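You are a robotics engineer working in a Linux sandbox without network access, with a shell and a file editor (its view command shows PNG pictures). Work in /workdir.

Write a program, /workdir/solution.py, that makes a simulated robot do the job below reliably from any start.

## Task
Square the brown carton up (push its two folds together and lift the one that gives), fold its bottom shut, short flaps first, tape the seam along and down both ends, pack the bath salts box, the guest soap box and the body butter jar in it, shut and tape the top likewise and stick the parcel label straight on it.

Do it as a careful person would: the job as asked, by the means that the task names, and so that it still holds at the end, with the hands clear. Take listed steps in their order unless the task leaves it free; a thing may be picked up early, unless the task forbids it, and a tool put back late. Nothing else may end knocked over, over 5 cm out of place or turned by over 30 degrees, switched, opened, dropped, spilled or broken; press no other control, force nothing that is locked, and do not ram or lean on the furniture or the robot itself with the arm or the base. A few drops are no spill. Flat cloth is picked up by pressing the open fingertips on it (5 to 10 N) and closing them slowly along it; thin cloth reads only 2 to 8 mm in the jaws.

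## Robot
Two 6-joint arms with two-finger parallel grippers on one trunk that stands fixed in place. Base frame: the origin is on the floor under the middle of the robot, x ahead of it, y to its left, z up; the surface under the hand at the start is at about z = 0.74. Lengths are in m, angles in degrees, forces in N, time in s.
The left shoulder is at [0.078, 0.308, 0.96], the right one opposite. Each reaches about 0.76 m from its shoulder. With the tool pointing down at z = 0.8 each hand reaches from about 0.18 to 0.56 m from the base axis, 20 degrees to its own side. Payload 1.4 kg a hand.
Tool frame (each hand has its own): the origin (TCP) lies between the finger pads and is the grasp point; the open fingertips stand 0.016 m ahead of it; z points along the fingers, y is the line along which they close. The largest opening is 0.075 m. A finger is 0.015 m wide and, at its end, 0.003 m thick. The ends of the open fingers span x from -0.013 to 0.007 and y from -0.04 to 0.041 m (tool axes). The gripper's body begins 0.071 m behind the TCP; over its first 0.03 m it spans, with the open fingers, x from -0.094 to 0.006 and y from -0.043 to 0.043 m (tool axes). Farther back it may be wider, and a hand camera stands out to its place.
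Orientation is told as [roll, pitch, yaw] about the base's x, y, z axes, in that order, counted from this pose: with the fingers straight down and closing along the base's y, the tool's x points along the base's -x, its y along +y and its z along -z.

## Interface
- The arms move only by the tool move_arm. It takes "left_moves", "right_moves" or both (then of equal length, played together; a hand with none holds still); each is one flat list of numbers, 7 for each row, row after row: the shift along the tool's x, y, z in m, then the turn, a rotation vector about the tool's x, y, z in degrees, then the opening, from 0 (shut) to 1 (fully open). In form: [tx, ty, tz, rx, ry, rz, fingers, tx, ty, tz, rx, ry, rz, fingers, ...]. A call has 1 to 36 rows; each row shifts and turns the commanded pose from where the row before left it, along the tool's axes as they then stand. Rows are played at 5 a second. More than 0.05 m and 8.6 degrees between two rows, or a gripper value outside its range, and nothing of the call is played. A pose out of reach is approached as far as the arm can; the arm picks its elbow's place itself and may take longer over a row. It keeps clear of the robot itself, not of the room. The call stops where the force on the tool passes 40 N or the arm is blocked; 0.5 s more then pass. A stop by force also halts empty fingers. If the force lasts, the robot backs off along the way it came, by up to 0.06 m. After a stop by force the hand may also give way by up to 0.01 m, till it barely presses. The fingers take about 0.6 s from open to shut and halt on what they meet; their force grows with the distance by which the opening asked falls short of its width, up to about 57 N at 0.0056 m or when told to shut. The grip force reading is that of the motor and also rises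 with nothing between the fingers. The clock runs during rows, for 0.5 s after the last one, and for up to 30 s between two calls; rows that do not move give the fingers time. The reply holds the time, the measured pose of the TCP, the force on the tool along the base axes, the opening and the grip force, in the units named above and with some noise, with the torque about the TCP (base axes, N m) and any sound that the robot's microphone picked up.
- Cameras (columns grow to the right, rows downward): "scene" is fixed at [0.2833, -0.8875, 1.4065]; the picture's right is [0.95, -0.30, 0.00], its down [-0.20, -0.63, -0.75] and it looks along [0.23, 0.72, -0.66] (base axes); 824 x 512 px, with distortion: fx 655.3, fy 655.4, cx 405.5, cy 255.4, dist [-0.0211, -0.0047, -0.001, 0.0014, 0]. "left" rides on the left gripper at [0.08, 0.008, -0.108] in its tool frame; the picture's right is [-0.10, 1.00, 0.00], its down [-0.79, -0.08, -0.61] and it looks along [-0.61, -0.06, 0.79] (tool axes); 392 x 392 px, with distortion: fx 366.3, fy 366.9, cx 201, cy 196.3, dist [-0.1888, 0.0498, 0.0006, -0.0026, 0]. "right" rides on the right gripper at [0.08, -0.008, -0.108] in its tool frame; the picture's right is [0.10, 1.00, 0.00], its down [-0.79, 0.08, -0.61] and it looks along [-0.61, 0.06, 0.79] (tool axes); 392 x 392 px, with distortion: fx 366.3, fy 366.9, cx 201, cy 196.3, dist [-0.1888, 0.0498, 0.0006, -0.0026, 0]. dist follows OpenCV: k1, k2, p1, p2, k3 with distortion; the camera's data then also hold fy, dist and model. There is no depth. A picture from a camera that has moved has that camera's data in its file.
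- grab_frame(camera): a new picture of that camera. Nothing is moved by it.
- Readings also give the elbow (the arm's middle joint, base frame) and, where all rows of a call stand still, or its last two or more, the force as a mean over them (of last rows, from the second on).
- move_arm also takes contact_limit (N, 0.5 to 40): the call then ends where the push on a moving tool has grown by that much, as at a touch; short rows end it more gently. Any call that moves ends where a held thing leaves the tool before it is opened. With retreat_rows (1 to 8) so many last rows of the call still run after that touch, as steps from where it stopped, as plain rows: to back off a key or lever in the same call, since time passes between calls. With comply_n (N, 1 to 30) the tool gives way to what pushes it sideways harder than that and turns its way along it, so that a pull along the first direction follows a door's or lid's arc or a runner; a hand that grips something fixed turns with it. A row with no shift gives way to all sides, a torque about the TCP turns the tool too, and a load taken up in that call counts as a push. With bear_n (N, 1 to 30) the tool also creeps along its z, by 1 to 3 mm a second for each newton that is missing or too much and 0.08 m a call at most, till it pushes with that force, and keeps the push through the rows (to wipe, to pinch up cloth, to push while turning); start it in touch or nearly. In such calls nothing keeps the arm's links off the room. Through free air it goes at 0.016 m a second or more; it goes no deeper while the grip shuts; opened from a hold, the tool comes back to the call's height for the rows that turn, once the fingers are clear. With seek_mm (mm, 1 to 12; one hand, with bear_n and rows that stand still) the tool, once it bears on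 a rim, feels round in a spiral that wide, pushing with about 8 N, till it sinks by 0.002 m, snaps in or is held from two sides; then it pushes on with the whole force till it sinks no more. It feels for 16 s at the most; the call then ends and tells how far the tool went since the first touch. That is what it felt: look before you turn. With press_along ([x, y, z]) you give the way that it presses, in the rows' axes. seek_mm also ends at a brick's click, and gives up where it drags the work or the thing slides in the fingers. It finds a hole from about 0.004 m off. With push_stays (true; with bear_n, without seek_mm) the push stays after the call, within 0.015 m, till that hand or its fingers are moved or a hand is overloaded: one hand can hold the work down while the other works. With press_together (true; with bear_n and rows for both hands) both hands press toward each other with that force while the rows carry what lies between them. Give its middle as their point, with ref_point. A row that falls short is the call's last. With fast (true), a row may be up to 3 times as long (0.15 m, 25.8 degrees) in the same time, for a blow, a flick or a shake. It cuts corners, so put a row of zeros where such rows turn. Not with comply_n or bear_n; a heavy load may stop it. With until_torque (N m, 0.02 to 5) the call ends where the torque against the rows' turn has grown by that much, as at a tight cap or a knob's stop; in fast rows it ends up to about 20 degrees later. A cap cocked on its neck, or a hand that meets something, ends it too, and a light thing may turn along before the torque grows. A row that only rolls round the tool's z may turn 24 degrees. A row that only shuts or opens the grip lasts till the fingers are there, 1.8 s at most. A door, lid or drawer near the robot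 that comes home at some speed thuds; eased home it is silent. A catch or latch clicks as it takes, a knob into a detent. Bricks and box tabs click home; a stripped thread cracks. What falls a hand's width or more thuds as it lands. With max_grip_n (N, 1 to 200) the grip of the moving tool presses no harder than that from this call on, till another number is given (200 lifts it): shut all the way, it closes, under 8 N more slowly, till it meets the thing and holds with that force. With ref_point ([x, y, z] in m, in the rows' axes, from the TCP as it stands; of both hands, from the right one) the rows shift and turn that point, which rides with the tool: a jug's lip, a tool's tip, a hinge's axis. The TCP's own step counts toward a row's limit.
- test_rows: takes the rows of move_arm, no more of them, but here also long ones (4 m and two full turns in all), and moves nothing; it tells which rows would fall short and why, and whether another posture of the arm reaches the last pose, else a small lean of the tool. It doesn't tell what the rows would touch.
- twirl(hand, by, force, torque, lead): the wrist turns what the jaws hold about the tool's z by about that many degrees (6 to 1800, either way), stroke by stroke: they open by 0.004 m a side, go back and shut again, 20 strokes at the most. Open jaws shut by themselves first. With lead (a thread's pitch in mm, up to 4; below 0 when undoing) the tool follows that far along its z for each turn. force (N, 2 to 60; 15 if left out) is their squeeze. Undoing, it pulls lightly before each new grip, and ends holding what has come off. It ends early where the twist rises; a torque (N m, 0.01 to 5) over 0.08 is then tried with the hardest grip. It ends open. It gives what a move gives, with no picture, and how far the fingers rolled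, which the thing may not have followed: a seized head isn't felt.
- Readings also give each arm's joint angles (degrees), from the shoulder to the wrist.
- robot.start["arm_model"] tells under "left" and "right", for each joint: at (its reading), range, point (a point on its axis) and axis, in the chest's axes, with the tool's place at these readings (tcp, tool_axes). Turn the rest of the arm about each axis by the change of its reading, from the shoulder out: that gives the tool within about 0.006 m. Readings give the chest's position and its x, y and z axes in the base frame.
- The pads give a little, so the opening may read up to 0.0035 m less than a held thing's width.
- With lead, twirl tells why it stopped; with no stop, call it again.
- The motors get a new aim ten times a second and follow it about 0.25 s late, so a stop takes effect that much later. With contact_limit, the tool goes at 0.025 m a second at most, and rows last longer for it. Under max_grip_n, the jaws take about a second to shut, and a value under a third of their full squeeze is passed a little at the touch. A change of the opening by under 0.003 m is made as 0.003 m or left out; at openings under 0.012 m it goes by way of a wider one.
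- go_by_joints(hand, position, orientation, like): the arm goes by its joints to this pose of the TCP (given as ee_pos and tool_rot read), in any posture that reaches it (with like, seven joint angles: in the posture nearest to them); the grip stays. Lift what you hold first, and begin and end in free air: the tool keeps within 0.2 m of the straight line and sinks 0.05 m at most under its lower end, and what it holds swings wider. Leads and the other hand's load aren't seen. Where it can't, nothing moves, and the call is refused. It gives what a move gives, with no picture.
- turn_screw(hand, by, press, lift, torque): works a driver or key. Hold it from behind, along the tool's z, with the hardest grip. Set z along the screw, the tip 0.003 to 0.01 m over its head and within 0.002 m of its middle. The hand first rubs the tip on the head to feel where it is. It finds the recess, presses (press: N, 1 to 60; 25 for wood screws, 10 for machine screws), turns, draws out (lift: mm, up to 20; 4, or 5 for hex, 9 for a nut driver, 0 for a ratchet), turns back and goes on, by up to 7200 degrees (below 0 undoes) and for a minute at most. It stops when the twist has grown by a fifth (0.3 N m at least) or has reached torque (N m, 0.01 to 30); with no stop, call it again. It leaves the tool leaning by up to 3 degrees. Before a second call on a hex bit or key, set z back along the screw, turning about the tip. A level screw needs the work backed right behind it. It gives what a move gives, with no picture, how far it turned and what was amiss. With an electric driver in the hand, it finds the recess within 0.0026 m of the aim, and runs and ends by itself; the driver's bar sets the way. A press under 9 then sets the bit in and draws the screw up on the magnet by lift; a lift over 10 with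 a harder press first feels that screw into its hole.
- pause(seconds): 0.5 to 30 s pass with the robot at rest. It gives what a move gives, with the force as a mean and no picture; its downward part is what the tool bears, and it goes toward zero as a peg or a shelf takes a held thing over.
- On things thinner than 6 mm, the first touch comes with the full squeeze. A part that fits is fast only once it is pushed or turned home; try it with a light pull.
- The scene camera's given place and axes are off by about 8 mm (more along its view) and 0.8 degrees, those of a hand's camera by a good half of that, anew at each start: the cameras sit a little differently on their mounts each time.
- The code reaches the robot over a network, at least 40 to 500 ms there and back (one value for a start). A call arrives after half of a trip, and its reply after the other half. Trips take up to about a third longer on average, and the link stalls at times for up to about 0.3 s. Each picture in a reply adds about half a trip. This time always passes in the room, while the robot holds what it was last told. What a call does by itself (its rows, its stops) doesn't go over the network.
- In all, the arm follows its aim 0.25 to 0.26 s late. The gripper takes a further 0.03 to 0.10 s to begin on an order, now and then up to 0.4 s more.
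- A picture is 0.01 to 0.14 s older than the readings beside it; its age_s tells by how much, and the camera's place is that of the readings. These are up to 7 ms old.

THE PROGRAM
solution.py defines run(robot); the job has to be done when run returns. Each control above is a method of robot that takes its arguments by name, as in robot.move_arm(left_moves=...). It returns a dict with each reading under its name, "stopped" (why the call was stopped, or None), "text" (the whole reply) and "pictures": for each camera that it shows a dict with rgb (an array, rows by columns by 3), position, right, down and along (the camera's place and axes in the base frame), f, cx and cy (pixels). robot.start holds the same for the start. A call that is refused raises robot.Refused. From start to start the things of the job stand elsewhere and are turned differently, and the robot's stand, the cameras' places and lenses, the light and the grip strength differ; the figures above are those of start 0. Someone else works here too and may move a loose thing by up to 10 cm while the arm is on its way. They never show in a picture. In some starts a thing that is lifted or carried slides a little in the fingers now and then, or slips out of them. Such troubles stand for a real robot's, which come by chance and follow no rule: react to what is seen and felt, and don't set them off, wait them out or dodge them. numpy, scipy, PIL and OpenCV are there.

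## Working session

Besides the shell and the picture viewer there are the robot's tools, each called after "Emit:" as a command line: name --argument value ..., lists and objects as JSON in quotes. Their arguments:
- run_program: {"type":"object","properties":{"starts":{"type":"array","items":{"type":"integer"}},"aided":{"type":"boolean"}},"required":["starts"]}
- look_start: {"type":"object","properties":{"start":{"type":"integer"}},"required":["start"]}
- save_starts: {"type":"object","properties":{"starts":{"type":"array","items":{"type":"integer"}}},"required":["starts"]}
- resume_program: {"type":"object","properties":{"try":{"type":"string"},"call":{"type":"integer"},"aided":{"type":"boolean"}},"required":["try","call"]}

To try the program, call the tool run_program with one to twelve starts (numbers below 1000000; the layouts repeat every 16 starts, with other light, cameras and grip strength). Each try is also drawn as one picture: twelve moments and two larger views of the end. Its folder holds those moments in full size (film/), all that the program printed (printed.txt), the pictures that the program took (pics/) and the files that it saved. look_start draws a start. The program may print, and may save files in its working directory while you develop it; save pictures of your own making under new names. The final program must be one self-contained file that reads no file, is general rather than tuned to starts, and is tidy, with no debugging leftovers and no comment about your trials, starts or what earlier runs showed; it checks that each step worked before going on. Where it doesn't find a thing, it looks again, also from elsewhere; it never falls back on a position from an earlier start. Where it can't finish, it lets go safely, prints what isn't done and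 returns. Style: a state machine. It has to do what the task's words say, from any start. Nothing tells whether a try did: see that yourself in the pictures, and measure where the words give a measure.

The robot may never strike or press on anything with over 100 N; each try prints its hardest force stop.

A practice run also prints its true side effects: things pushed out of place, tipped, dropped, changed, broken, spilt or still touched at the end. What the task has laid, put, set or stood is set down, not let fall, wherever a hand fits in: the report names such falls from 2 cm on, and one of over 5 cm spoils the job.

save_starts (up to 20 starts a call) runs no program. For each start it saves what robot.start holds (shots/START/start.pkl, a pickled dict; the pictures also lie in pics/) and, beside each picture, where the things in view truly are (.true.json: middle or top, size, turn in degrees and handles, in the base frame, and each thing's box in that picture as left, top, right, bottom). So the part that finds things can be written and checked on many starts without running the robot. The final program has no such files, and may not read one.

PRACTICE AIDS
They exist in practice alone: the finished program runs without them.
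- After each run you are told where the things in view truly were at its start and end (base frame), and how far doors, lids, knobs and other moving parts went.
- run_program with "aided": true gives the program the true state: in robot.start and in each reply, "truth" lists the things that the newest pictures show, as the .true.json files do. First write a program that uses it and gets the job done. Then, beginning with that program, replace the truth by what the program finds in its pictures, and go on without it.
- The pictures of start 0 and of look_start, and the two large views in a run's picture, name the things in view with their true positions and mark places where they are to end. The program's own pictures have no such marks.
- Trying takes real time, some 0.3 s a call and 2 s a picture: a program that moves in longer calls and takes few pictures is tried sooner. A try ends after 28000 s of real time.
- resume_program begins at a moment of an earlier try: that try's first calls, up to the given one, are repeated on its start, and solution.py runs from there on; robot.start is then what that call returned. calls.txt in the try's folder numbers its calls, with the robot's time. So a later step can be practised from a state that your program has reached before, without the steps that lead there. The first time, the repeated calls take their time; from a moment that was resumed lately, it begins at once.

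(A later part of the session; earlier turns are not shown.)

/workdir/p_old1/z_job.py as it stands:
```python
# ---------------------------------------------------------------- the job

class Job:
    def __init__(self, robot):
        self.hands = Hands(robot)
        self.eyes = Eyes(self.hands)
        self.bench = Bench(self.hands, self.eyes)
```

```bash
cd /workdir && cat p/h_square.py p/i_flaps.py
```

```text
# ---------------------------------------------------------------- squaring the carton and standing it up

FLAT_SIDE = np.array([0.006, 0.0, 0.016])


def pad(opening, finger):
    """The end of one finger's pad, in tool axes."""
    return np.array([0.0, finger * 0.0375 * opening, 0.016])


def square_up(bench):
    """Push the two folds together and lift the right one; then bend the tube past square, as it springs back.

    The flat carton opens only if the left fingertip's corner pushes near the table and the right finger overhangs.
    Past square that finger lies on the fold like a lid, so that the tube needs the left hand no longer.
    """
    hands, carton, boxes = bench.hands, bench.carton, bench.boxes('carton')
    left, right, u, away = hands.left, hands.right, carton.u, -carton.axes[:, 2]
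    fold = carton.place - (LONG / 2 + 0.008) * u - 0.02 * away

    def stop(shift, force=0.0, weight=0.0, height=0.0, lean=0.55):
        wish = aim(lean * u + 0.4 * away - UP, x=0.15 * u - away)
        pose, = left.fit([fold + (shift - 0.004) * u + (floor + height) * UP], wish, boxes=boxes)
        return left.pressing(pose, force * u - weight * UP)

    def push(angle, shift, force=0.0, height=0.0):
        overhang = np.interp(angle, (0, 30, 60, 90, 105, 120), (7, 19, 25, 45, 58, 66))
        face, depth = cosd(overhang) * u + sind(overhang) * UP, np.interp(angle, (0, 20, 45), (0.005, 0.011, 0.02))
        point = fold + (shift + LONG + SHORT * cosd(angle)) * u + (CARD + SHORT * sind(angle) + height) * UP + (0.004 + 0.3 * depth) * face
        wish = aim(sind(overhang - 8.5) * u + 0.3 * away - cosd(overhang - 8.5) * UP, x=-away)
        pose, = right.fit([point], wish, TIP - [0, 0, depth], boxes=boxes)
        return right.pressing(pose, -force * (cosd(overhang - 7) * u + sind(overhang - 7) * UP))

    def check(angle):
        diagonal = norm([LONG + SHORT * cosd(angle), SHORT * sind(angle)])
        log('gap', norm(left.tip() - right.tip()) - diagonal)
        if abs(norm(left.tip() - right.tip()) - diagonal - 0.004) > 0.016:
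            raise Trouble('the carton does not open between the hands')

    start, floor = carton.skew if carton.skew > 8 else 1, 0.0
    hands.travel(left, [stop(0, height=height) for height in (0.1, 0.05)], bench.boxes())
    hands.travel(right, [push(start, 0.02, height=height) for height in (0.1, 0.05)], bench.boxes())
    bench.confirm_carton(left, right)
    hands.move(stop(0, height=0.012), push(start, 0.02, height=0.015), step=0.015)
    hands.settle(left, right)
    hands.move(stop(0, height=-0.004), push(start, 0.02), step=0.006)
    floor = np.clip(left.tip()[2] - TABLE - 0.001, -0.005, 0.008)
    hands.move([stop(0, 0, 5), stop(0, 4, 4)], [push(start, 0, 6), push(max(start, 8), 0, 11)], step=0.006)
    check(start)
    steps = [step for step in ((14, 14), (16, 22), (20, 28), (20, 28), (30, 22), (45, 9)) if step[0] > start + 4]
    if steps:
        hands.move([stop(0, max(force - 6, 6), 4 * (angle < 45)) for angle, force in steps],
                   [push(angle, 0, force) for angle, force in steps], step=0.008)
        check(42)
    steps = ((max(start, 60), 0, 0.002, 0.55), (78, 0, 0.01, 0.55), (85, 0.05, 0.016, 0.85), (100, 0.05, 0.016, 0.9), (112, 0.05, 0.016, 0.9))
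    hands.move([stop(shift, 3, 0, height, lean) for _, shift, height, lean in steps],
               [push(angle, shift, 3) for angle, shift, *_ in steps], step=0.008)
    hands.move(left.backed(0.01 * UP - 0.02 * u, 0.1 * (UP - u), 0.2 * (UP - u) - 0.05 * away, boxes=boxes))
    hands.move(right=[push(angle, 0.05, 2) for angle in (120, 130, 141)], step=0.008)
    hands.wait(2)
    hands.move(right=[push(angle, 0.05) for angle in (130, 115, 100)] + [push(95, 0.06, height=0.06)], step=0.012)
    bench.carton = Carton(*(carton.place + 0.05 * u)[:2], carton.yaw, 86, lying=True)


def stand_up(bench):
    """Pinch the middle of the upper flap at the near end, and tip the lying tube onto its far end.

    So near its base the hand cannot be level. It wedges the flap with a soft grip that shuts as the tube tilts.
    """
    hands, right, lying = bench.hands, bench.hands.right, bench.carton
    standing = Carton(*bench.work_place(0.155, nearest=0.38), -90, lying.skew, lower=lying.lower)
    boxes, tilts, leans, bite = bench.boxes('carton'), np.arange(0, 91, 7.5), np.arange(0, 101, 2.5), 0.036
    shares = np.minimum(1, tilts / 60)
    turns = np.array([[rot(share * wrap(-90 - lying.yaw) * UP) @ lying.axes @ rot([-a, 0, 0]) for a in leans] for share in shares])
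    heel = np.array([0, TABLE - lying.middle[2], -DEEP / 2 - FLAP])
    first, last = lying.middle + lying.axes @ heel, standing.middle + standing.axes @ heel
    heels = first + shares[:, None] ** 1.6 * (last - first) + np.interp(tilts, (25, 50, 60, 68), (0, 0.005, 0.005, 0.002))[:, None] * UP
    tubes = turns[np.arange(len(tilts)), np.searchsorted(leans, tilts)]
    spot = (lying.on_flap(2, 0, FLAP - bite) - lying.middle) @ lying.axes
    wedges, leads = np.radians(np.maximum(leans - tilts[:, None], 0) * (tilts[:, None] < 55)), np.clip((tilts - 30) / 6, 0, 5)
    widths = bite * np.sin(wedges) + CARD * np.cos(wedges)

    def plan(along, slant, side):
        """How awkward this pinch is, and the hand's pose at each tilt of the tube."""
        axes = turns @ aim([-sind(slant), 0, -cosd(slant)], x=[side, 0, 0])
        places = heels + tubes @ (spot - heel + [along, 0, 0])
        places = places[:, None] - axes @ TIP + side * widths[..., None] / 2 * axes[..., 1]
        fine = right.can(places, axes, 0.5, boxes)
        for back in (0, 0.045):
            fine[0] &= right.can(places[0] - back * axes[0, :, :, 2], axes[0], 0.7, boxes + lying.panels())
        ahead = leans - (tilts + leads)[:, None]
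        misfits = np.maximum(ahead, -2.5 * ahead) + 1000 * ~fine
        poses = [(places[i, best], axes[i, best], widths[i, best] / 0.075) for i, best in enumerate(misfits.argmin(1))]
        jump = np.abs(np.diff([inverse(RIGHT, p, R) for p, R, _ in poses], axis=0)).max()
        return misfits.min(1).max() + misfits.min(1).mean() + 300 * abs(along) + max(jump - 25, 0), poses, leans[misfits.argmin(1)], (along, slant, side)

    cost, poses, gives, g = min((plan(along, slant, side) for along in (-0.02, 0, 0.02) for slant in range(-30, 31, 6)
                                 for side in (1, -1)), key=lambda entry: entry[0])
    log('grasp', np.round(g, 3), I(gives), round(cost))
    if cost > 1000:
        raise Trouble('the lying carton is out of reach')
    p, R, opening = poses[0]
    opening, poses = min(opening + 0.3, 1), [(p, R, 0.0) for p, R, _ in poses]
    hands.travel(right, [(p - 0.045 * R[:, 2], R, opening)], boxes + lying.panels())
    bench.confirm_carton(right)
    hands.move(right=(p, R, opening), step=0.015)
    hands.move(right=poses[0], max_grip_n=8)
    for pose in poses[1:8]:
        with contextlib.suppress(Slipped):
            hands.move(right=pose, step=0.012, max_grip_n=8 if right.width > 0.012 else 200)
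    if not 0.001 < right.width < 0.012:
        raise Trouble('the flap is not between the fingers')
    held = 9 + sum(gives[9:11] >= tilts[9:11])
    hands.move(right=poses[8:held], step=0.015, max_grip_n=200)
    hands.move(right=[(None, None, 0.15)] + [(p, R, 0.3) for p, R, _ in poses[held:]], step=0.006)
    hands.move(right=right.backed(0.065 * UP, opening=0.55))
    bench.carton = standing


def carry(bench, axle, way, force):
    """Hold the end walls between two fingertips, which make an axle through this point, and take it along the way.

    The way has the axle's place, the carton's yaw and a time to stay there.
    """
    hands, carton, boxes = bench.hands, bench.carton, bench.boxes('carton')
    arms = (hands.left, hands.right)

    def hold(arm, point, yaw, force=0.0, gap=0.0, lift=0.0):
        inward, swept = arm.side * heading(yaw), Box(point, yaw, [LONG / 2 + CARD, 0.15, 0.15])
        wish = rot(-10 * heading(yaw)) @ aim(inward - UP, x=0.15 * inward - heading(yaw + 90))
        pose, = arm.fit([point - (LONG / 2 + CARD + 0.002 + gap) * inward + lift * UP], wish, FLAT_SIDE, boxes=boxes + [swept])
        return arm.pressing(pose, force * inward, FLAT_SIDE)

    def both(*steps, **options):
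        hands.move(*([hold(arm, *step) for step in steps] for arm in arms), **options)

    start, end = (axle, carton.yaw), way[-1][:2]
    for arm in arms:
        hands.travel(arm, [hold(arm, *start, 0, 0.035, 0.1)], bench.boxes())
    bench.confirm_carton(*arms)
    both((*start, 0, 0.025, 0.02), (*start, 0, 0.015))
    hands.settle(*arms)
    both(start, (*start, force), step=0.008)
    gap = norm(hands.left.tip(FLAT_SIDE) - hands.right.tip(FLAT_SIDE)) - LONG - 2 * CARD
    log('gap', gap)
    if abs(gap) > 0.025:
        raise Trouble('the carton is not between the hands')
    for point, yaw, seconds in way:
        both((point, yaw, force), step=0.01)
        if seconds:
            hands.wait(seconds)
    both(end, (*end, 0, 0.015), step=0.01)
    both((*end, 0, 0.04, 0.05), (*end, 0, 0.05, 0.11))


def shift(bench, place, yaw=-90):
    """Slide the standing carton, once it is braced by a shut end or by its folded flaps."""
    carton = bench.carton
    axle = carton.middle + 0.015 * UP
    carry(bench, axle, [(axle + share * (on_table(place) - carton.place), carton.yaw + share * wrap(yaw - carton.yaw), 0)
                        for share in (0.33, 0.67, 1)], 11 if carton.lower else 6)
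    bench.carton = Carton(*place, yaw, carton.skew, carton.flaps, carton.lower)


def turn_over(bench, place):
    """Bring the taped end down. Lifted off its centre of mass, the carton rolls away from the robot by its own weight."""
    carton = bench.carton
    back, low, top, landing = (0.036, 0.0, 0.147, 0.087) if carton.lying else (0.016, 0.035, 0.168, 0.086)
    axle = carton.middle - back * heading(carton.yaw + 90) - low * UP
    end = on_table(place) + [0 if carton.lying else back, 0, 0]
    hanging = end + [-0.06, 0, top]
    carry(bench, axle, [((axle + hanging) / 2, carton.yaw, 0), (hanging, -90, 5), (end + [-0.04, 0, 0.125], -90, 0),
                        (end + [-0.015, 0, 0.105], -90, 0), (end + landing * UP, -90, 0)], 9)
    bench.carton = Carton(*place, -90, lower=90)
# ---------------------------------------------------------------- folding the four flaps

def long_flaps(carton):
    """Room that the hands leave to the long flaps while these stand."""
    return [Box(carton.rim + side * 0.1 * carton.slant, carton.axes, [0.12, 0.017, 0.088]) for side in (-1, 1)]


def crease_short_flaps(bench):
    """Both hands push the short flaps in past level, which also squares the tube; they stay partly folded."""
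    hands, carton = bench.hands, bench.carton
    u, v, boxes, opening = carton.u, carton.v, bench.boxes('carton') + long_flaps(carton), 0.6

    def path(arm, angles, lift=0.0):
        s = -arm.side
        return arm.fit([carton.rim + s * (0.122 - 0.062 * sind(a)) * u - 0.003 * v + (0.062 * cosd(a) + lift) * UP for a in angles],
                       aim(0.35 * v - 0.45 * s * u - UP, -u), pad(opening, -s), opening, boxes, gap=0.008)

    for arm, flap in ((hands.left, 3), (hands.right, 1)):
        start = [carton.flaps[flap] - 20]
        hands.travel(arm, path(arm, start, 0.05) + path(arm, start), bench.boxes())
    bench.confirm_carton(hands.left, hands.right)
    angles = [angle for angle in (0, 15, 30, 45, 60, 75, 90, 100, 110) if angle > min(carton.flaps[[1, 3]]) - 20]
    hands.move(path(hands.left, angles), path(hands.right, angles), step=0.01)
    hands.wait(2)
    hands.move(*(path(arm, (90, 70, 50)) + path(arm, [30], 0.04) for arm in (hands.left, hands.right)))
    carton.skew, carton.flaps[[1, 3]] = 90, 60


def fold_far_flap(bench):
    """With both short flaps held down, on which it would jam, the right hand bends the far flap over them; the left goes on."""
    hands, carton = bench.hands, bench.carton
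    left, right, u, v = hands.left, hands.right, carton.u, carton.v
    hinge, boxes = carton.rim + SHORT / 2 * carton.slant + 0.068 * u, bench.boxes('carton')

    def straddle(lean, before, back=0.0):
        R = aim(sind(lean) * v - cosd(lean) * UP, x=u)
        return hinge - before * v - 0.004 * UP - R @ (pad(1, 1) + [0, 0, back]), R, 1.0

    def pinch(lean, opening, back=0.008):
        R = aim(sind(lean) * v - cosd(lean) * UP, x=u)
        return hinge + 0.002 * (UP + v) - back * R[:, 2], R, opening

    lean = next((lean for lean in range(20, 40) if right.can(*straddle(lean, 0.01, 0.1), boxes)), 40)
    log('lean', lean)
    press = left.fit([carton.rim - along * u - 0.015 * v + height * UP for along, height in ((0.1, 0.1), (0.075, 0.05), (0.065, -0.004))],
                     aim(u + 0.2 * v - UP, v), boxes=boxes + long_flaps(carton), other=right.balls(straddle(lean, 0.02)))
    hands.travel(left, press[:1], bench.boxes())
    bench.confirm_carton(left)
    hands.move(press[1:], step=0.02)
    hands.settle(left)
    hands.travel(right, [straddle(lean, 0, 0.1)], boxes + carton.panels())
    hands.settle(right)
    hands.move(right=[straddle(lean, 0.01, 0.05), straddle(lean, 0.02)], step=0.015)
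    hands.move(right=[straddle(lean + 3, 0.02), pinch(lean, 0.7, 0.004), pinch(lean, 0.4, 0.006), pinch(lean, 0), pinch(lean, 0)])
    hands.move(right=[pinch(35, 0), pinch(50, 0)], turn=4)
    hands.move(left.backed(0.05 * UP - 0.02 * u, 0.12 * UP - 0.08 * u))
    bench.carton = Carton(*(carton.place + right.p - right.goal[0])[:2], carton.yaw, carton.skew, (0, 88, 50, 88), carton.lower)
    turn_flat(bench, 2, release=[pinch(50, 0.6)] * 2 + [pinch(48, 0.6, 0.06), pinch(42, 0.6, 0.12)])


def on_long_flap(carton, flap, angle, slant, opening=0.0, back=0.0):
    """The left hand's pose with its fingers round the left edge of a long flap that is folded by this angle."""
    middle, axes, _, depth = carton.wall(flap)
    outward = (axes @ rot([angle, 0, 0]))[:, 2]
    R = aim(cosd(slant) * carton.u - sind(slant) * outward, x=-outward)
    point = middle + depth / 2 * UP + 0.058 * outward - (LONG / 2 - 0.027) * carton.u
    return point - R @ (TIP + [0, 0, back]), R, opening


def pinch_long_flap(bench, flap, later, alone=True):
    """Gives the fingers' slant, which is chosen to suit the later (carton, angle) too."""
    hands, left, carton, boxes = bench.hands, bench.hands.left, bench.carton, bench.boxes('carton')
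    start, opening = carton.flaps[flap], 0.8 if alone else 0.5

    def lack(slant):
        poses = [on_long_flap(each, flap, angle, slant) for each, angle in later] + [on_long_flap(carton, flap, start, slant, back=0.05)]
        return sum(left.lacks(p, R, left.shape(0.5), boxes).sum() for p, R, _ in poses) + 0.1 * abs(slant - 15)

    slant = min(range(0, 46, 5), key=lack)
    hands.travel(left, [on_long_flap(carton, flap, start, slant, opening, 0.05)], boxes + carton.panels())
    (bench.confirm_carton if alone else hands.settle)(left)
    hands.move(on_long_flap(carton, flap, start, slant, opening), step=0.015)
    hands.move((None, None, 0.0), max_grip_n=200)
    if not 0.001 < left.width < 0.008:
        raise Trouble('the long flap is not between the fingers')
    return slant


def drag(bench, place):
    """Slide the open tube by its near flap; between two hands it would fold up."""
    carton, angle = bench.carton, bench.carton.flaps[0]
    way = [Carton(*(carton.place[:2] + share * (place - carton.place[:2])), carton.yaw + share * wrap(-90 - carton.yaw, 180),
                  carton.skew, carton.flaps, carton.lower) for share in np.linspace(0, 1, 5)]
    slant = pinch_long_flap(bench, 0, [(each, angle) for each in way])
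    bench.hands.move([raised(on_long_flap(each, 0, angle, slant), 0.003) for each in way], step=0.012, turn=4)
    bench.carton = way[-1]
    bench.hands.settle(bench.hands.left)
    bench.hands.move([on_long_flap(way[-1], 0, angle, slant, 0.5, back) for back in (0, 0, 0.05)], step=0.015)


def turn_flat(bench, flap, release=None):
    """The left hand pinches a long flap, turns it almost flat about its crease and lets it spring back."""
    hands, left, carton, start = bench.hands, bench.hands.left, bench.carton, bench.carton.flaps[flap]
    slant = pinch_long_flap(bench, flap, [(carton, angle) for angle in np.linspace(start, 85, 7)], alone=not release)

    def pinch(angle, press=0.0, opening=0.0, back=0.0):
        return left.pressing(on_long_flap(carton, flap, angle, slant, opening, back), -press * UP)

    hands.move(pinch(start, 5))
    if release:
        hands.move(right=release)
    for angle in np.linspace(start, 86, 2 + int(86 - start) // 12)[1:]:
        hands.move(pinch(angle, 5), turn=5)
    hands.wait(2)
    hands.move([pinch(angle, (angle - 46) / 6) for angle in (70, 58, 46)])
    hands.move([pinch(46, 0, 0.4, back) for back in (0, 0, 0.05)], step=0.015)
    carton.flaps[flap] = 46


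def hold_shut(bench):
    """The left hand's open fingers press both creased long flaps flat, and stay on them."""
    hands, left, carton, boxes = bench.hands, bench.hands.left, bench.carton, bench.boxes('carton')

    def fork(height, force=0.0):
        pose, = left.fit([carton.rim - 0.08 * carton.u + height * UP], aim(carton.u - UP, carton.v), TIP, 1.0, boxes)
        return left.pressing(pose, -force * UP)

    hands.travel(left, [fork(0.11), fork(0.075)], boxes + carton.panels())
    hands.settle(left)
    hands.move([fork(0.04), fork(0.005, 10), fork(0.002, 16)], step=0.008)
    log('fork', left.tip()[2] - carton.rim[2])
```

```bash
cd /workdir && cat p/z_job.py p/dev.py p/e_things.py
```

```text
# ---------------------------------------------------------------- the job

class Job:
    """A state machine. Each state does one step; `judge` then looks at what came of it and chooses the next."""

    def __init__(self, robot):
        self.hands = Hands(robot)
        self.eyes = Eyes(self.hands)
        self.bench = Bench(self.hands, self.eyes)
        self.arms = (self.hands.left, self.hands.right)
        self.to_pack = ['jar', 'soap', 'salts']
        self.undone = ['bottom', 'top', 'gun', 'label']
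        self.gun_turned, self.goal, self.tries = False, None, collections.Counter()

    def run(self, state):
        while state:
            attempt = (state.__name__, len(self.undone), len(self.to_pack))
            self.tries[attempt] += 1
            if state != self.judge and self.tries[attempt] > 7:
                break
            try:
                state = state()
            except (Trouble, self.hands.robot.Refused) as trouble:
                print(state.__name__ + ':', trouble)
                state = self.recover

    def survey(self):
        self.bench.survey()
        return self.square

    def judge(self):
        for arm in self.arms:
            arm.idle = True
        carton = self.bench.see_carton()
        if carton.lying:
            return self.turn_over if carton.lower else self.square if carton.skew < 72 else self.stand
        if carton.lower and self.to_pack:
            return self.shift if self.misplaced(self.packing_place(), 0.04, 12) else self.pack
        if carton.shut:
            return self.judge_tape(carton)
        near_flap, right_flap, far_flap, left_flap = carton.flaps
        if self.misplaced(self.bench.work_place(0.155), 0.02 if far_flap < 30 else 0.04, 8):
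            return self.shift
        if far_flap < 30:
            return self.short_flaps if min(left_flap, right_flap) < 42 else self.far_flap
        return self.near_flap if near_flap < 30 else self.tape

    def judge_tape(self, carton):
        """Each strip covers the right end and half of the seam."""
        top, end = dots(np.linspace(0.006, 0.114, 13), [0], 0.003), [0.125, 0, 0] - np.linspace(0.01, 0.035, 6)[:, None] * UP
        crosswise = abs(wrap(carton.yaw + 90, 180)) < 35
        right_top, left_top, right_end = (tape_share(self.bench.views, carton, points) > least
                                          for points, least in ((top, 0.95), (top * [-1, 1, 1], 0.6), (end, 0.8)))
        log('TAPED', right_top, left_top, right_end)
        if not crosswise or right_top and right_end and not left_top:
            return self.spin
        if self.misplaced(self.bench.work_place(0.2), 0.07, 12):
            return self.shift
        if not (right_top and right_end):
            return self.tape
        side = 'top' if carton.lower else 'bottom'
        if side in self.undone:
            self.undone.remove(side)
        return self.turn_over if side == 'bottom' else self.return_gun if 'gun' in self.undone else self.label

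    def misplaced(self, place, distance, angle):
        self.goal, carton = place, self.bench.carton
        return norm(carton.place[:2] - place) > distance or abs(wrap(carton.yaw + 90, 180)) > angle

    def packing_place(self):
        return self.bench.work_place(max(0.18, self.bench.work_place(0)[1] + 0.23))

    def square(self):
        square_up(self.bench)
        return self.judge

    def stand(self):
        stand_up(self.bench)
        return self.judge

    def shift(self):
        carton = self.bench.carton
        (shift if carton.lower or carton.flaps[0] > 30 else drag)(self.bench, self.goal)
        return self.judge

    def short_flaps(self):
        crease_short_flaps(self.bench)
        return self.judge

    def far_flap(self):
        fold_far_flap(self.bench)
        return self.judge

    def near_flap(self):
        turn_flat(self.bench, 0)
        return self.judge

    def tape(self):
        bench = self.bench
        bench.see('gun')
        if not self.gun_turned:
            bench.homes['gun'] = bench.places['gun']
            pick_gun(bench, backward=False)
            put_gun(bench, gun_rest(bench))
            self.gun_turned = True
            return self.tape
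        pick_gun(bench, backward=True)
        bring_gun(bench)
        hold_shut(bench)
        lay_strip(bench)
        let_go(bench)
        put_gun(bench, gun_rest(bench))
        return self.judge

    def spin(self):
        spin(self.bench, self.bench.work_place(0.2))
        return self.judge

    def turn_over(self):
        turn_over(self.bench, self.packing_place())
        return self.judge

    def pack(self):
        name = self.to_pack[0]
        self.bench.see(name)
        if pack(self.bench, name):
            self.to_pack.remove(name)
        return self.judge

    def return_gun(self):
        bench = self.bench
        bench.see('gun')
        miss = bench.places['gun'] - bench.homes['gun']
        if norm(miss[:2]) < 0.02 and abs(miss[2]) < 10:
            self.undone.remove('gun')
            return self.judge
        pick_gun(bench, backward=False)
        put_gun(bench, bench.homes['gun'])
        return self.return_gun

    def label(self):
        if not self.hands.left.holds:
            self.bench.see('label')
            take_label(self.bench)
        lay_label(self.bench)
        return self.press_label

    def press_label(self):
        for arm in self.arms:
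            arm.idle = True
        self.bench.see_carton()
        press_label(self.bench)
        self.undone.remove('label')
        return self.finish

    def finish(self):
        for arm in self.arms:
            self.hands.park(arm, self.bench.boxes())

    def recover(self):
        """Put back what the hands still hold, and draw them back."""
        bench = self.bench
        for arm in self.arms:
            if arm.holds and arm.holds[0] != 'label' and arm.width < 0.01:
                bench.places[arm.holds[0]], arm.holds = arm.holds[1], None
            if not arm.holds and not arm.idle:
                self.hands.draw_back(arm, bench.carton.rim[2] + 0.11 if bench.carton else TABLE)
        for arm in self.arms:
            if arm.holds:
                name, place, *pose = arm.holds
                arm.restart()
                self.hands.go(arm, arm.backed(0.02 * UP, 0.1 * UP), step=0.02)
                if name == 'gun':
                    put_gun(bench, place)
                elif name == 'label':
                    return self.label
                else:
                    bench.places[name] = place
                    set_down(bench, arm, name, [raised(pose[0], height) for height in (0.06, 0.015, 0)])
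        return self.judge if bench.carton else self.survey


def run(robot):
    job = Job(robot)
    job.run(job.survey)
import pickle, builtins, time
np.set_printoptions(precision=4, suppress=True, linewidth=200)
def I(a): return '('+','.join(str(int(round(x))) for x in a)+')'
def log(*a):
    with open('log.txt','a') as f: builtins.print(*a,file=f)
class Spy:
    """dev wrapper: counts and records the calls"""
    def __init__(s,robot):
        s.robot=robot; s.auto=False; s.Refused=robot.Refused; s.start=robot.start; s.n=0; s.truth={}; s.hands=None; s.drift=None; s.state=None; s.t=0; s.note(s.start,'start',{})
    def note(s,r,name,kw):
        for t in r.get('truth') or []: s.truth[t['name']]=dict(t,n=s.n)
        s.t=r.get('time',s.t)
        d={k:v for k,v in r.items() if k not in('pictures','arm_model')}
        d['pictures']={c:{k:v for k,v in p.items() if k!='rgb'} for c,p in (r.get('pictures') or {}).items()}
        if s.hands: d['cmd']={a.name:(a.command,a.goal) for a in (s.hands.left,s.hands.right)}
        pickle.dump(dict(d,n=s.n,call=name,kw=kw),open('obs.pkl','ab'))
        return r
    def __getattr__(s,name):
        def call(**kw):
            s.n+=1; r=s.note(getattr(s.robot,name)(**kw),name,kw)
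            if name=='move_arm' and s.hands:
                extra=[l for l in r['text'].split('\n') if not l.startswith(('time','left_','right_','chest','left joints','right joints','stops so far'))]
                out=[]
                for a in (s.hands.left,s.hands.right):
                    if a.name+'_moves' in kw:
                        p=np.array(r[a.name+'_ee_pos']); a.read(r); out.append(f"{a.name[0].upper()}{I(a.tip()*1000)}e{I((a.p-a.goal[0])*1000)}f{I(a.force)}w{a.width*1000:.0f}")
                if s.auto: s.grab_frame(camera='scene')
                log(f'#{s.n}',*out,cstr(true_carton(s))+tilt_of(s) if s.drift is not None and 'brown carton back wall' in s.truth else '',' | '.join(extra).replace('the force on the tool passed its limit','F').replace('(the readings are from after the stop); the commanded pose is now the measured one','')[:200])
            return r
        return call
    def mark(s,name,state):
        pickle.dump(dict(n=s.n,t=s.t,name=name,truth=s.truth,state=state),open(f'mark_{name}.pkl','wb'))
    def carton(s):
        T=s.truth; c=T.get('brown carton')
        if not c: return
        out=[f"{''.join(w[0] for w in n.split()[2:])}={t['now']:.0f}" for n,t in T.items() if n.startswith('brown carton ') and 'now' in t and abs(t['now'])>2.5]
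        k=T.get('brown carton back wall',c)
        log('   carton',I((np.array(c['centre'])+k['centre'])*500),c.get('yaw'),c.get('tilt'),' '.join(sorted(out)))
TN={'salts':'bath salts box','soap':'guest soap box','jar':'body butter jar','label':'parcel label','tray':'toiletries tray','flat':'brown carton','gun':'blue tape gun','leaflet':'carton leaflet'}
def true_place(n,T):
    t=T[TN[n]]; return np.array([*(t['handles'][0]+.0055*heading(t['yaw']) if n=='gun' else t['centre'])[:2],t['yaw']+90*(n in('label','leaflet'))])
def errs(places,T): return ' '.join(f"{n}{I([*(1000*(p-true_place(n,T))[:2]),0 if n=='jar' else wrap(p[2]-true_place(n,T)[2],180)])}" if TN[n] in T and n!='leaflet' else f'{n}@{I(p*[1000,1000,1])}' for n,p in places.items())
def freeze(job):
    h,e,b=job.hands,job.eyes,job.bench; keep=lambda o:{k:v for k,v in vars(o).items() if isinstance(v,(int,float,str,bool,dict,list,tuple,set,np.ndarray,type(None))) and k not in('views','arms')}
    return dict(arms={a.name:vars(a) for a in (h.left,h.right)},mounts={a.name:m for a,m in e.mounts.items()},scene=e.scene,errors=e.errors,given=e.given,
                bench=keep(b),carton=b.carton and vars(b.carton),job=keep(job),drift=getattr(h.robot,'drift',None) if isinstance(getattr(h.robot,'drift',None),np.ndarray) else None)
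def thaw(job,s):
    h,e,b=job.hands,job.eyes,job.bench
    for a in (h.left,h.right): vars(a).update(s['arms'][a.name]); e.mounts[a]=s['mounts'][a.name]
    e.scene,e.errors,e.given=s['scene'],s['errors'],s['given']; vars(b).update(s['bench']); vars(job).update(s['job']); h.robot.drift=s['drift']
    [vars(a).setdefault('weight',0.) for a in (h.left,h.right)]; b.carton=Carton(0,0,0); vars(b.carton).update(s['carton']); b.carton.shut=b.carton.flaps.min()>89
def frame_drift(job):
    b,T=job.bench,job.hands.robot.truth; c=b.carton; P=dict(b.places,flat=np.array([*c.place[:2],c.yaw])); N=[n for n in P if n not in('leaflet','tray','gun') and TN[n] in T]+['flat']*2
    A=np.array([complex(*true_place(n,T)[:2]) for n in N]); B=np.array([complex(*P[n][:2]) for n in N]); r=((B-B.mean())*np.conj(A-A.mean())).sum(); r/=abs(r)
    t=B.mean()-r*A.mean(); return np.array([t.real,t.imag,np.degrees(np.angle(r))])
def ours(spy,p): return rot(spy.drift[2]*UP)@np.array(p,float)+[*spy.drift[:2],0]
def true_carton(spy):
    T=spy.truth; c=T['brown carton']; f=ours(spy,c['centre']); yaw=wrap(c['yaw']+spy.drift[2]+90,180)-90; u=heading(yaw); v=heading(yaw+90)
    W={n:t for n,t in T.items() if n.startswith('brown carton ') and 'now' in t}; walls=[t for n,t in W.items() if n.endswith('wall')]; w=max(walls,key=lambda t:t['n'])
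    skew=180-w['now'] if 'back' in w['name'] else w['now']; k=ours(spy,T['brown carton back wall']['centre']); d=k-f
    flaps=[t for n,t in W.items() if n.endswith('flap')]
    if abs(d[2])>.7*norm(d-u*(d@u)) and f[2]<.76 or f[2]>.89 or skew<25:
        low=f if f[2]<k[2] else k; C=Carton(*low[:2],yaw,skew,lying=True)
    else:
        d=d*np.sign(d@v); m=(f+k)/2; C=Carton(*m[:2],yaw,math.degrees(math.atan2((d@v)*.17/.174,d@u)),lower=90*(f[2]<.83))
    lower=[]
    for t in flaps:
        p=ours(spy,t['pivot'])
        if (p-C.middle)@C.axes[:,2]>0: C.flaps[np.argmin([norm(p-C.wall(i)[0]) for i in range(4)])]=t['now']
        else: lower.append(t['now'])
    if C.lying and lower and np.mean(lower)>45: C.lower=90
    return C
def tilt_of(s):
    T=s.truth; d=np.array(T['brown carton back wall']['centre'])-T['brown carton']['centre']; v=heading(T['brown carton']['yaw']+90); v*=np.sign(v[0]); m=(np.array(T['brown carton back wall']['centre'])+T['brown carton']['centre'])/2
    return f" t{math.degrees(math.atan2(d@v,d[2])):.0f} z{m[2]*1000:.0f}"
def cstr(C): return f"{'lie' if C.lying else 'up' if C.lower else 'legs'}{I([*C.place[:2]*1000,C.yaw,C.skew])}{I(C.flaps)}"
def true_roller(b):
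    spy=b.hands.robot
    if not hasattr(spy,'truth'): return ''
    t=spy.truth['blue tape gun']; c=ours(spy,t['centre']); d=unit(c-ours(spy,t['handles'][0])); n=b.hands.right.R@b.grip[1].T@UP; n=unit(n-d*(d@n))
    X=rot(-10.25*n)@d; C=true_carton(spy); ax=np.column_stack([b.carton.u,b.carton.v,UP])
    return 'true'+I((c+0.1418*X-0.051*np.cross(n,X)-C.rim)@ax*1000)+f" lean {math.degrees(math.atan2(-X@ax[:,0],-X[2])):.0f} pitch {math.degrees(math.asin(X@ax[:,1])):.0f} age {spy.n-t['n']}"
def true_miss(b,n,p):
    spy=b.hands.robot
    if getattr(spy,'drift',None) is None: return ''
    if n=='carton':
        C=true_carton(spy); return 'miss'+I([*(p.place-C.place)[:2]*1000,wrap(p.yaw-C.yaw,180),p.skew-C.skew])+I(p.flaps-C.flaps)*(not C.lying)+('' if (p.lying,p.lower)==(C.lying,C.lower) else ' TRULY '+cstr(C))
    t=true_place(n,spy.truth); t=np.array([*ours(spy,[*t[:2],0])[:2],t[2]+spy.drift[2]]); return 'miss'+I([*(p-t)[:2]*1000,0 if n=='jar' else wrap(p[2]-t[2],180)])+f" tilt{spy.truth[TN[n]].get('tilt',0):.0f}"
def true_label(b):
    spy=b.hands.robot
    if getattr(spy,'drift',None) is None: return ''
    spy.grab_frame(camera='scene'); t=spy.truth['parcel label']; C=true_carton(spy)
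    return 'label'+I((ours(spy,t['centre'])-C.rim)@C.axes*1000)+f" yaw{wrap(t['yaw']+spy.drift[2]-C.yaw+90,180):.1f} tilt{t['tilt']}"+I((np.array(t['foot_top_z'])-C.rim[2])*1000)
def in_carton(b):
    spy=b.hands.robot; C=true_carton(spy); log('IN',*[n+I((ours(spy,spy.truth[TN[n]]['centre'])-C.place)@C.axes*1000)+f"t{spy.truth[TN[n]].get('tilt',0)}" for n in ITEMS if TN[n] in spy.truth])
def run(robot):
    global print
    import traceback
    print=lambda *a:(log('PRINT',*a),builtins.print(*[str(x)[:90] for x in a]))
    spy=Spy(robot); first='survey'
    if MARK: spy.start=dict(spy.pause(seconds=0.5),pictures={c:dict(position=[0,0,0],right=[1,0,0],down=[0,1,0],along=[0,0,1]) for c in('scene','left','right')})
    job=Job(spy); spy.hands=job.hands; spy.drift=None; count=[0]
    if MARK:
        M=min(pickle.loads(bytes.fromhex(MARK)),key=lambda m:.01*abs(m['t']-spy.t)+100*sum(norm(m['state']['arms'][a]['reading'][0]-spy.start[a+'_ee_pos']) for a in('left','right')))
        spy.truth.update({n:t for n,t in M['truth'].items() if n not in spy.truth}); thaw(job,M['state']); spy.n+=M['n']; first=FIRST or M['name'].split('-')[-1]
    def wrap_state(name):
        f=getattr(job,name)
        def state():
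            if name!='survey' and job.bench.carton: spy.mark(f'{spy.n:04d}-{name}',freeze(job))
            log('==',name,spy.n,f't={spy.t:.0f}'); spy.auto=name in AUTO; count[0]+=name=='recover'
            if name in STOP or count[0]>TROUBLES: log('HALT'); spy.grab_frame(camera='scene'); return None
            try: nxt=f()
            except Trouble: spy.grab_frame(camera='scene'); raise
            if name=='survey' and spy.truth: spy.drift=frame_drift(job); log('RES',errs(job.bench.places,spy.truth),spy.drift)
            if name=='judge' and job.bench.carton.lower and len(job.to_pack)<3 and not job.bench.carton.flaps.max()>30 and spy.drift is not None: in_carton(job.bench)
            if name=='finish': log('END',true_label(job.bench))
            return nxt
        state.__name__=name; setattr(job,name,state)
    for name in STATES: wrap_state(name)
    try: job.run(getattr(job,first))
    except Exception: log('CRASH',traceback.format_exc()); raise
STATES='survey judge square stand shift short_flaps far_flap near_flap tape spin turn_over pack return_gun label press_label finish recover'.split()
FIRST=None; AUTO=(); STOP=(); TROUBLES=4
# ---------------------------------------------------------------- what the things look like

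TRAY_FLOOR, LABEL_HEIGHT = TABLE + 0.004, TABLE + 0.075
SIZES = {'salts': (0.12, 0.052, 0.038), 'soap': (0.078, 0.05, 0.03), 'jar': (0.05, 0.05, 0.04)}
LABEL = (0.114, 0.076)
LONG, SHORT, DEEP, FLAP, CARD = 0.24, 0.17, 0.101, 0.086, 0.004
FLAT_SKEW, TAPE = 2.2, 0.048
SEAM = np.array([(-0.125, 0, -0.035), (-0.125, 0, 0.003), (0.125, 0, 0.003), (0.125, 0, -0.035)])
ROLLER, ROLLER_RADIUS, GUN_HEIGHT = np.array([0.2303, -0.034, 0]), 0.0125, 0.029


def chain(points):
    return list(zip(points, points[1:]))


def outline(length, width, z):
    return chain([(length * i / 2, width * j / 2, z) for i, j in ((1, 1), (-1, 1), (-1, -1), (1, -1), (1, 1))])


def circle(radius, z, count=16):
    return np.array([radius * heading(360 * i / count) + z * UP for i in range(count + 1)])


def dots(xs, ys, z):
    return np.array([(x, y, z) for x in xs for y in ys])


def printed_box(size, colour):
    length, width, height = size
    top, xs = TRAY_FLOOR + height, length * np.linspace(-0.42, 0.42, 7)
    posts = [(a, (*a[:2], TRAY_FLOOR)) for a, _ in outline(length, width, top)]
    return Shape(outline(length, 0.7 * width, top) + posts, [Box([0, 0, top - height / 2], 0, np.divide(size, 2))],
                 [('white', dots(xs, width * np.array([-0.27, 0.27]), top)),
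                  (colour, dots(xs, width * np.array([-0.43, 0.43]), top))])


def jar_shape():
    radius, top = SIZES['jar'][0] / 2, TRAY_FLOOR + SIZES['jar'][2]
    return Shape(chain(circle(radius, top)), [Box([0, 0, top - 0.02], yaw, [0.018, 0.018, 0.02]) for yaw in (0, 45)],
                 [('white', circle(0.02, top, 10)), ('pink', circle(radius, top - 0.024, 10))])


def label_shape():
    """The label on its feeder; it overhangs toward -x."""
    return Shape(outline(*LABEL, LABEL_HEIGHT), [Box([0.026, 0, TABLE + 0.036], 0, [0.059, 0.06, 0.036])],
                 [('white', dots(np.linspace(-0.05, 0.05, 6), (-0.033, 0, 0.033), LABEL_HEIGHT)),
                  ('dark', dots(np.linspace(-0.02, 0.07, 5), (-0.048, 0.048), LABEL_HEIGHT))])


def tray_shape():
    places = np.linspace(-0.09, 0.09, 7)
    return Shape(outline(0.2, 0.21, TABLE + 0.011), [Box([0, 0, TABLE], 0, [0.1, 0.105, 0.004])],
                 [('green', dots(places, places, TRAY_FLOOR))])


def fingers_shape():
    """The open fingers' outline as the hand's camera sees it, in tool axes."""
    line = FINGER + [0, 0.0375, 0]
    return Shape(chain(line) + chain(line * [1, -1, 1]))


def gun_shape():
    """The tape gun on its side, from the middle of its handle."""
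    hub, roller = np.array([0.1244, 0.027, TABLE + 0.0557]), np.array([0.2303, -0.034, TABLE + 0.055])
    edges = outline(0.129, 0.017, TABLE + 0.047) + outline(0.129, 0.017, TABLE + 0.011)
    edges += chain(hub + circle(0.0542, 0, 24)) + chain(hub + circle(0.0378, 0, 24)) + chain(roller + circle(0.0125, 0, 12))
    solids = [Box([0, 0, TABLE + 0.029], 0, [0.0645, 0.0085, 0.018]), Box(roller - 0.027 * UP, 0, [0.012, 0.012, 0.027]),
              *(Box(hub - 0.027 * UP, yaw, [0.05, 0.021, 0.027]) for yaw in (0, 45, 90, 135))]
    return Shape(edges, solids, [('blue', dots(np.linspace(-0.055, 0.055, 20), [0], TABLE + 0.047)),
                                 ('blue', hub + circle(0.028, 0, 10)), ('dark', roller + circle(0.005, 0, 4))])


def leaflet_shape(lean=27):
    """The leaflet's board, from the middle of its foot; it leans toward +x."""
    board = Shape(outline(0.297, 0.42, 0), [Box([0, 0, -0.06], 0, [0.148, 0.21, 0.06])],
                  [('paper', dots((-0.14, 0.14), np.linspace(-0.2, 0.2, 11), 0)),
                   ('paper', dots(np.linspace(-0.1, 0.1, 5), (-0.203, 0.203), 0))])
    R = rot([0, lean - 90, 0])
    return board.moved(TABLE * UP + 0.1485 * R[:, 0], R)


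class Carton:
    """The carton's pose and folds. Its own axes: u along the long walls, v across them, w through the tube.

    Walls and their upper flaps are numbered 0 (at -v), 1 (at +u), 2 (at +v) and 3 (at -u); `lower` is the angle of the
    other four flaps. A lying carton rests on wall 0 and is placed by that wall's middle.
    """

    def __init__(self, x, y, yaw, skew=90.0, flaps=(0, 0, 0, 0), lower=0, lying=False):
        self.yaw, self.skew, self.flaps, self.lower, self.lying = yaw, skew, np.array(flaps, float), lower, lying
        self.shut = min(flaps) > 89
        self.u, self.v = heading(yaw), UP if lying else heading(yaw + 90)
        self.axes = np.column_stack([self.u, self.v, cross(self.u, self.v)])
        self.place = np.array([x, y, TABLE])
        self.slant = cosd(skew) * self.u + sind(skew) * self.v
        self.middle = self.place + (CARD * UP + SHORT / 2 * self.slant if lying
                                    else (DEEP / 2 + (CARD / 2 if lower else FLAP)) * UP)
        self.rim = self.middle + DEEP / 2 * self.axes[:, 2]

    def ways(self):
        """The angles of upper and lower flaps that it may have, whichever end is up."""
        return {(tuple(self.flaps), self.lower), ((self.lower,) * 4, 90 * self.shut)} if self.shut != bool(self.lower) \
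            else [(self.flaps, self.lower)]

    def wall(self, i):
        """A wall's middle, its axes (along, outward, through the tube), its length and its depth."""
        along, side = (self.u, self.slant, -self.u, -self.slant)[i], (-self.slant, self.u, self.slant, -self.u)[i]
        out = cross(along, self.axes[:, 2])
        return (self.middle + side * (SHORT, LONG)[i % 2] / 2 + out * CARD / 2, np.column_stack([along, out, self.axes[:, 2]]),
                (LONG, SHORT)[i % 2], DEEP - 2 * CARD * (i % 2))

    def on_flap(self, i, angle, radius, along=0.0):
        """A point on the outer face of upper flap i, were it folded by this angle."""
        middle, axes, _, depth = self.wall(i)
        return middle + axes @ ([along, 0, depth / 2] + rot([angle, 0, 0]) @ [0, CARD / 2, radius])

    def panels(self):
        boxes = []
        for i in range(4):
            middle, axes, length, depth = self.wall(i)
            boxes.append(Box(middle, axes, [length / 2, CARD / 2, depth / 2]))
            for end, angle in ((1, self.flaps[i]), (-1, self.lower)):
                bent = axes * [1, 1, end] @ rot([angle, 0, 0])
                boxes.append(Box(middle + end * depth / 2 * axes[:, 2] + FLAP / 2 * bent[:, 2], bent,
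                                 [length / 2 - 0.003, CARD / 2, FLAP / 2]))
        return boxes

    def bulk(self):
        """One box round it all."""
        corners = (self.shape().edges.reshape(-1, 3) - self.middle) @ self.axes
        low, high = corners.min(0), corners.max(0)
        return Box(self.middle + self.axes @ (low + high) / 2, self.axes, (high - low) / 2)

    def shape(self, flap=None):
        """The whole carton, or only the free edge of one upper flap. Only tape keeps the flaps shut, so then that shows."""
        boxes = self.panels()
        edges = [box.centre + (PANEL_EDGES[:6 if i % 3 else 8] * box.half) @ box.axes.T for i, box in enumerate(boxes)]
        if flap is not None:
            return Shape(edges[3 * flap + 1][2:4], boxes)
        if self.shut:
            edges[1::3] = [chain(self.rim + (SEAM + [0, side, 0]) @ self.axes.T) for side in (-TAPE / 2, TAPE / 2)] * 2
        return Shape(np.concatenate(edges), boxes)


PANEL_EDGES = np.array([[(a[0], face, a[1]), (b[0], face, b[1])] for a, b in chain([(1, -1), (1, 1), (-1, 1), (-1, -1), (1, -1)])
                        for face in (-1, 1)])
SHAPES = {'salts': printed_box(SIZES['salts'], 'teal'), 'soap': printed_box(SIZES['soap'], 'purple'), 'jar': jar_shape(),
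          'label': label_shape(), 'tray': tray_shape(), 'gun': gun_shape(), 'leaflet': leaflet_shape(),
          'flat': Carton(0, 0, 0, skew=FLAT_SKEW, lying=True).shape()}
```

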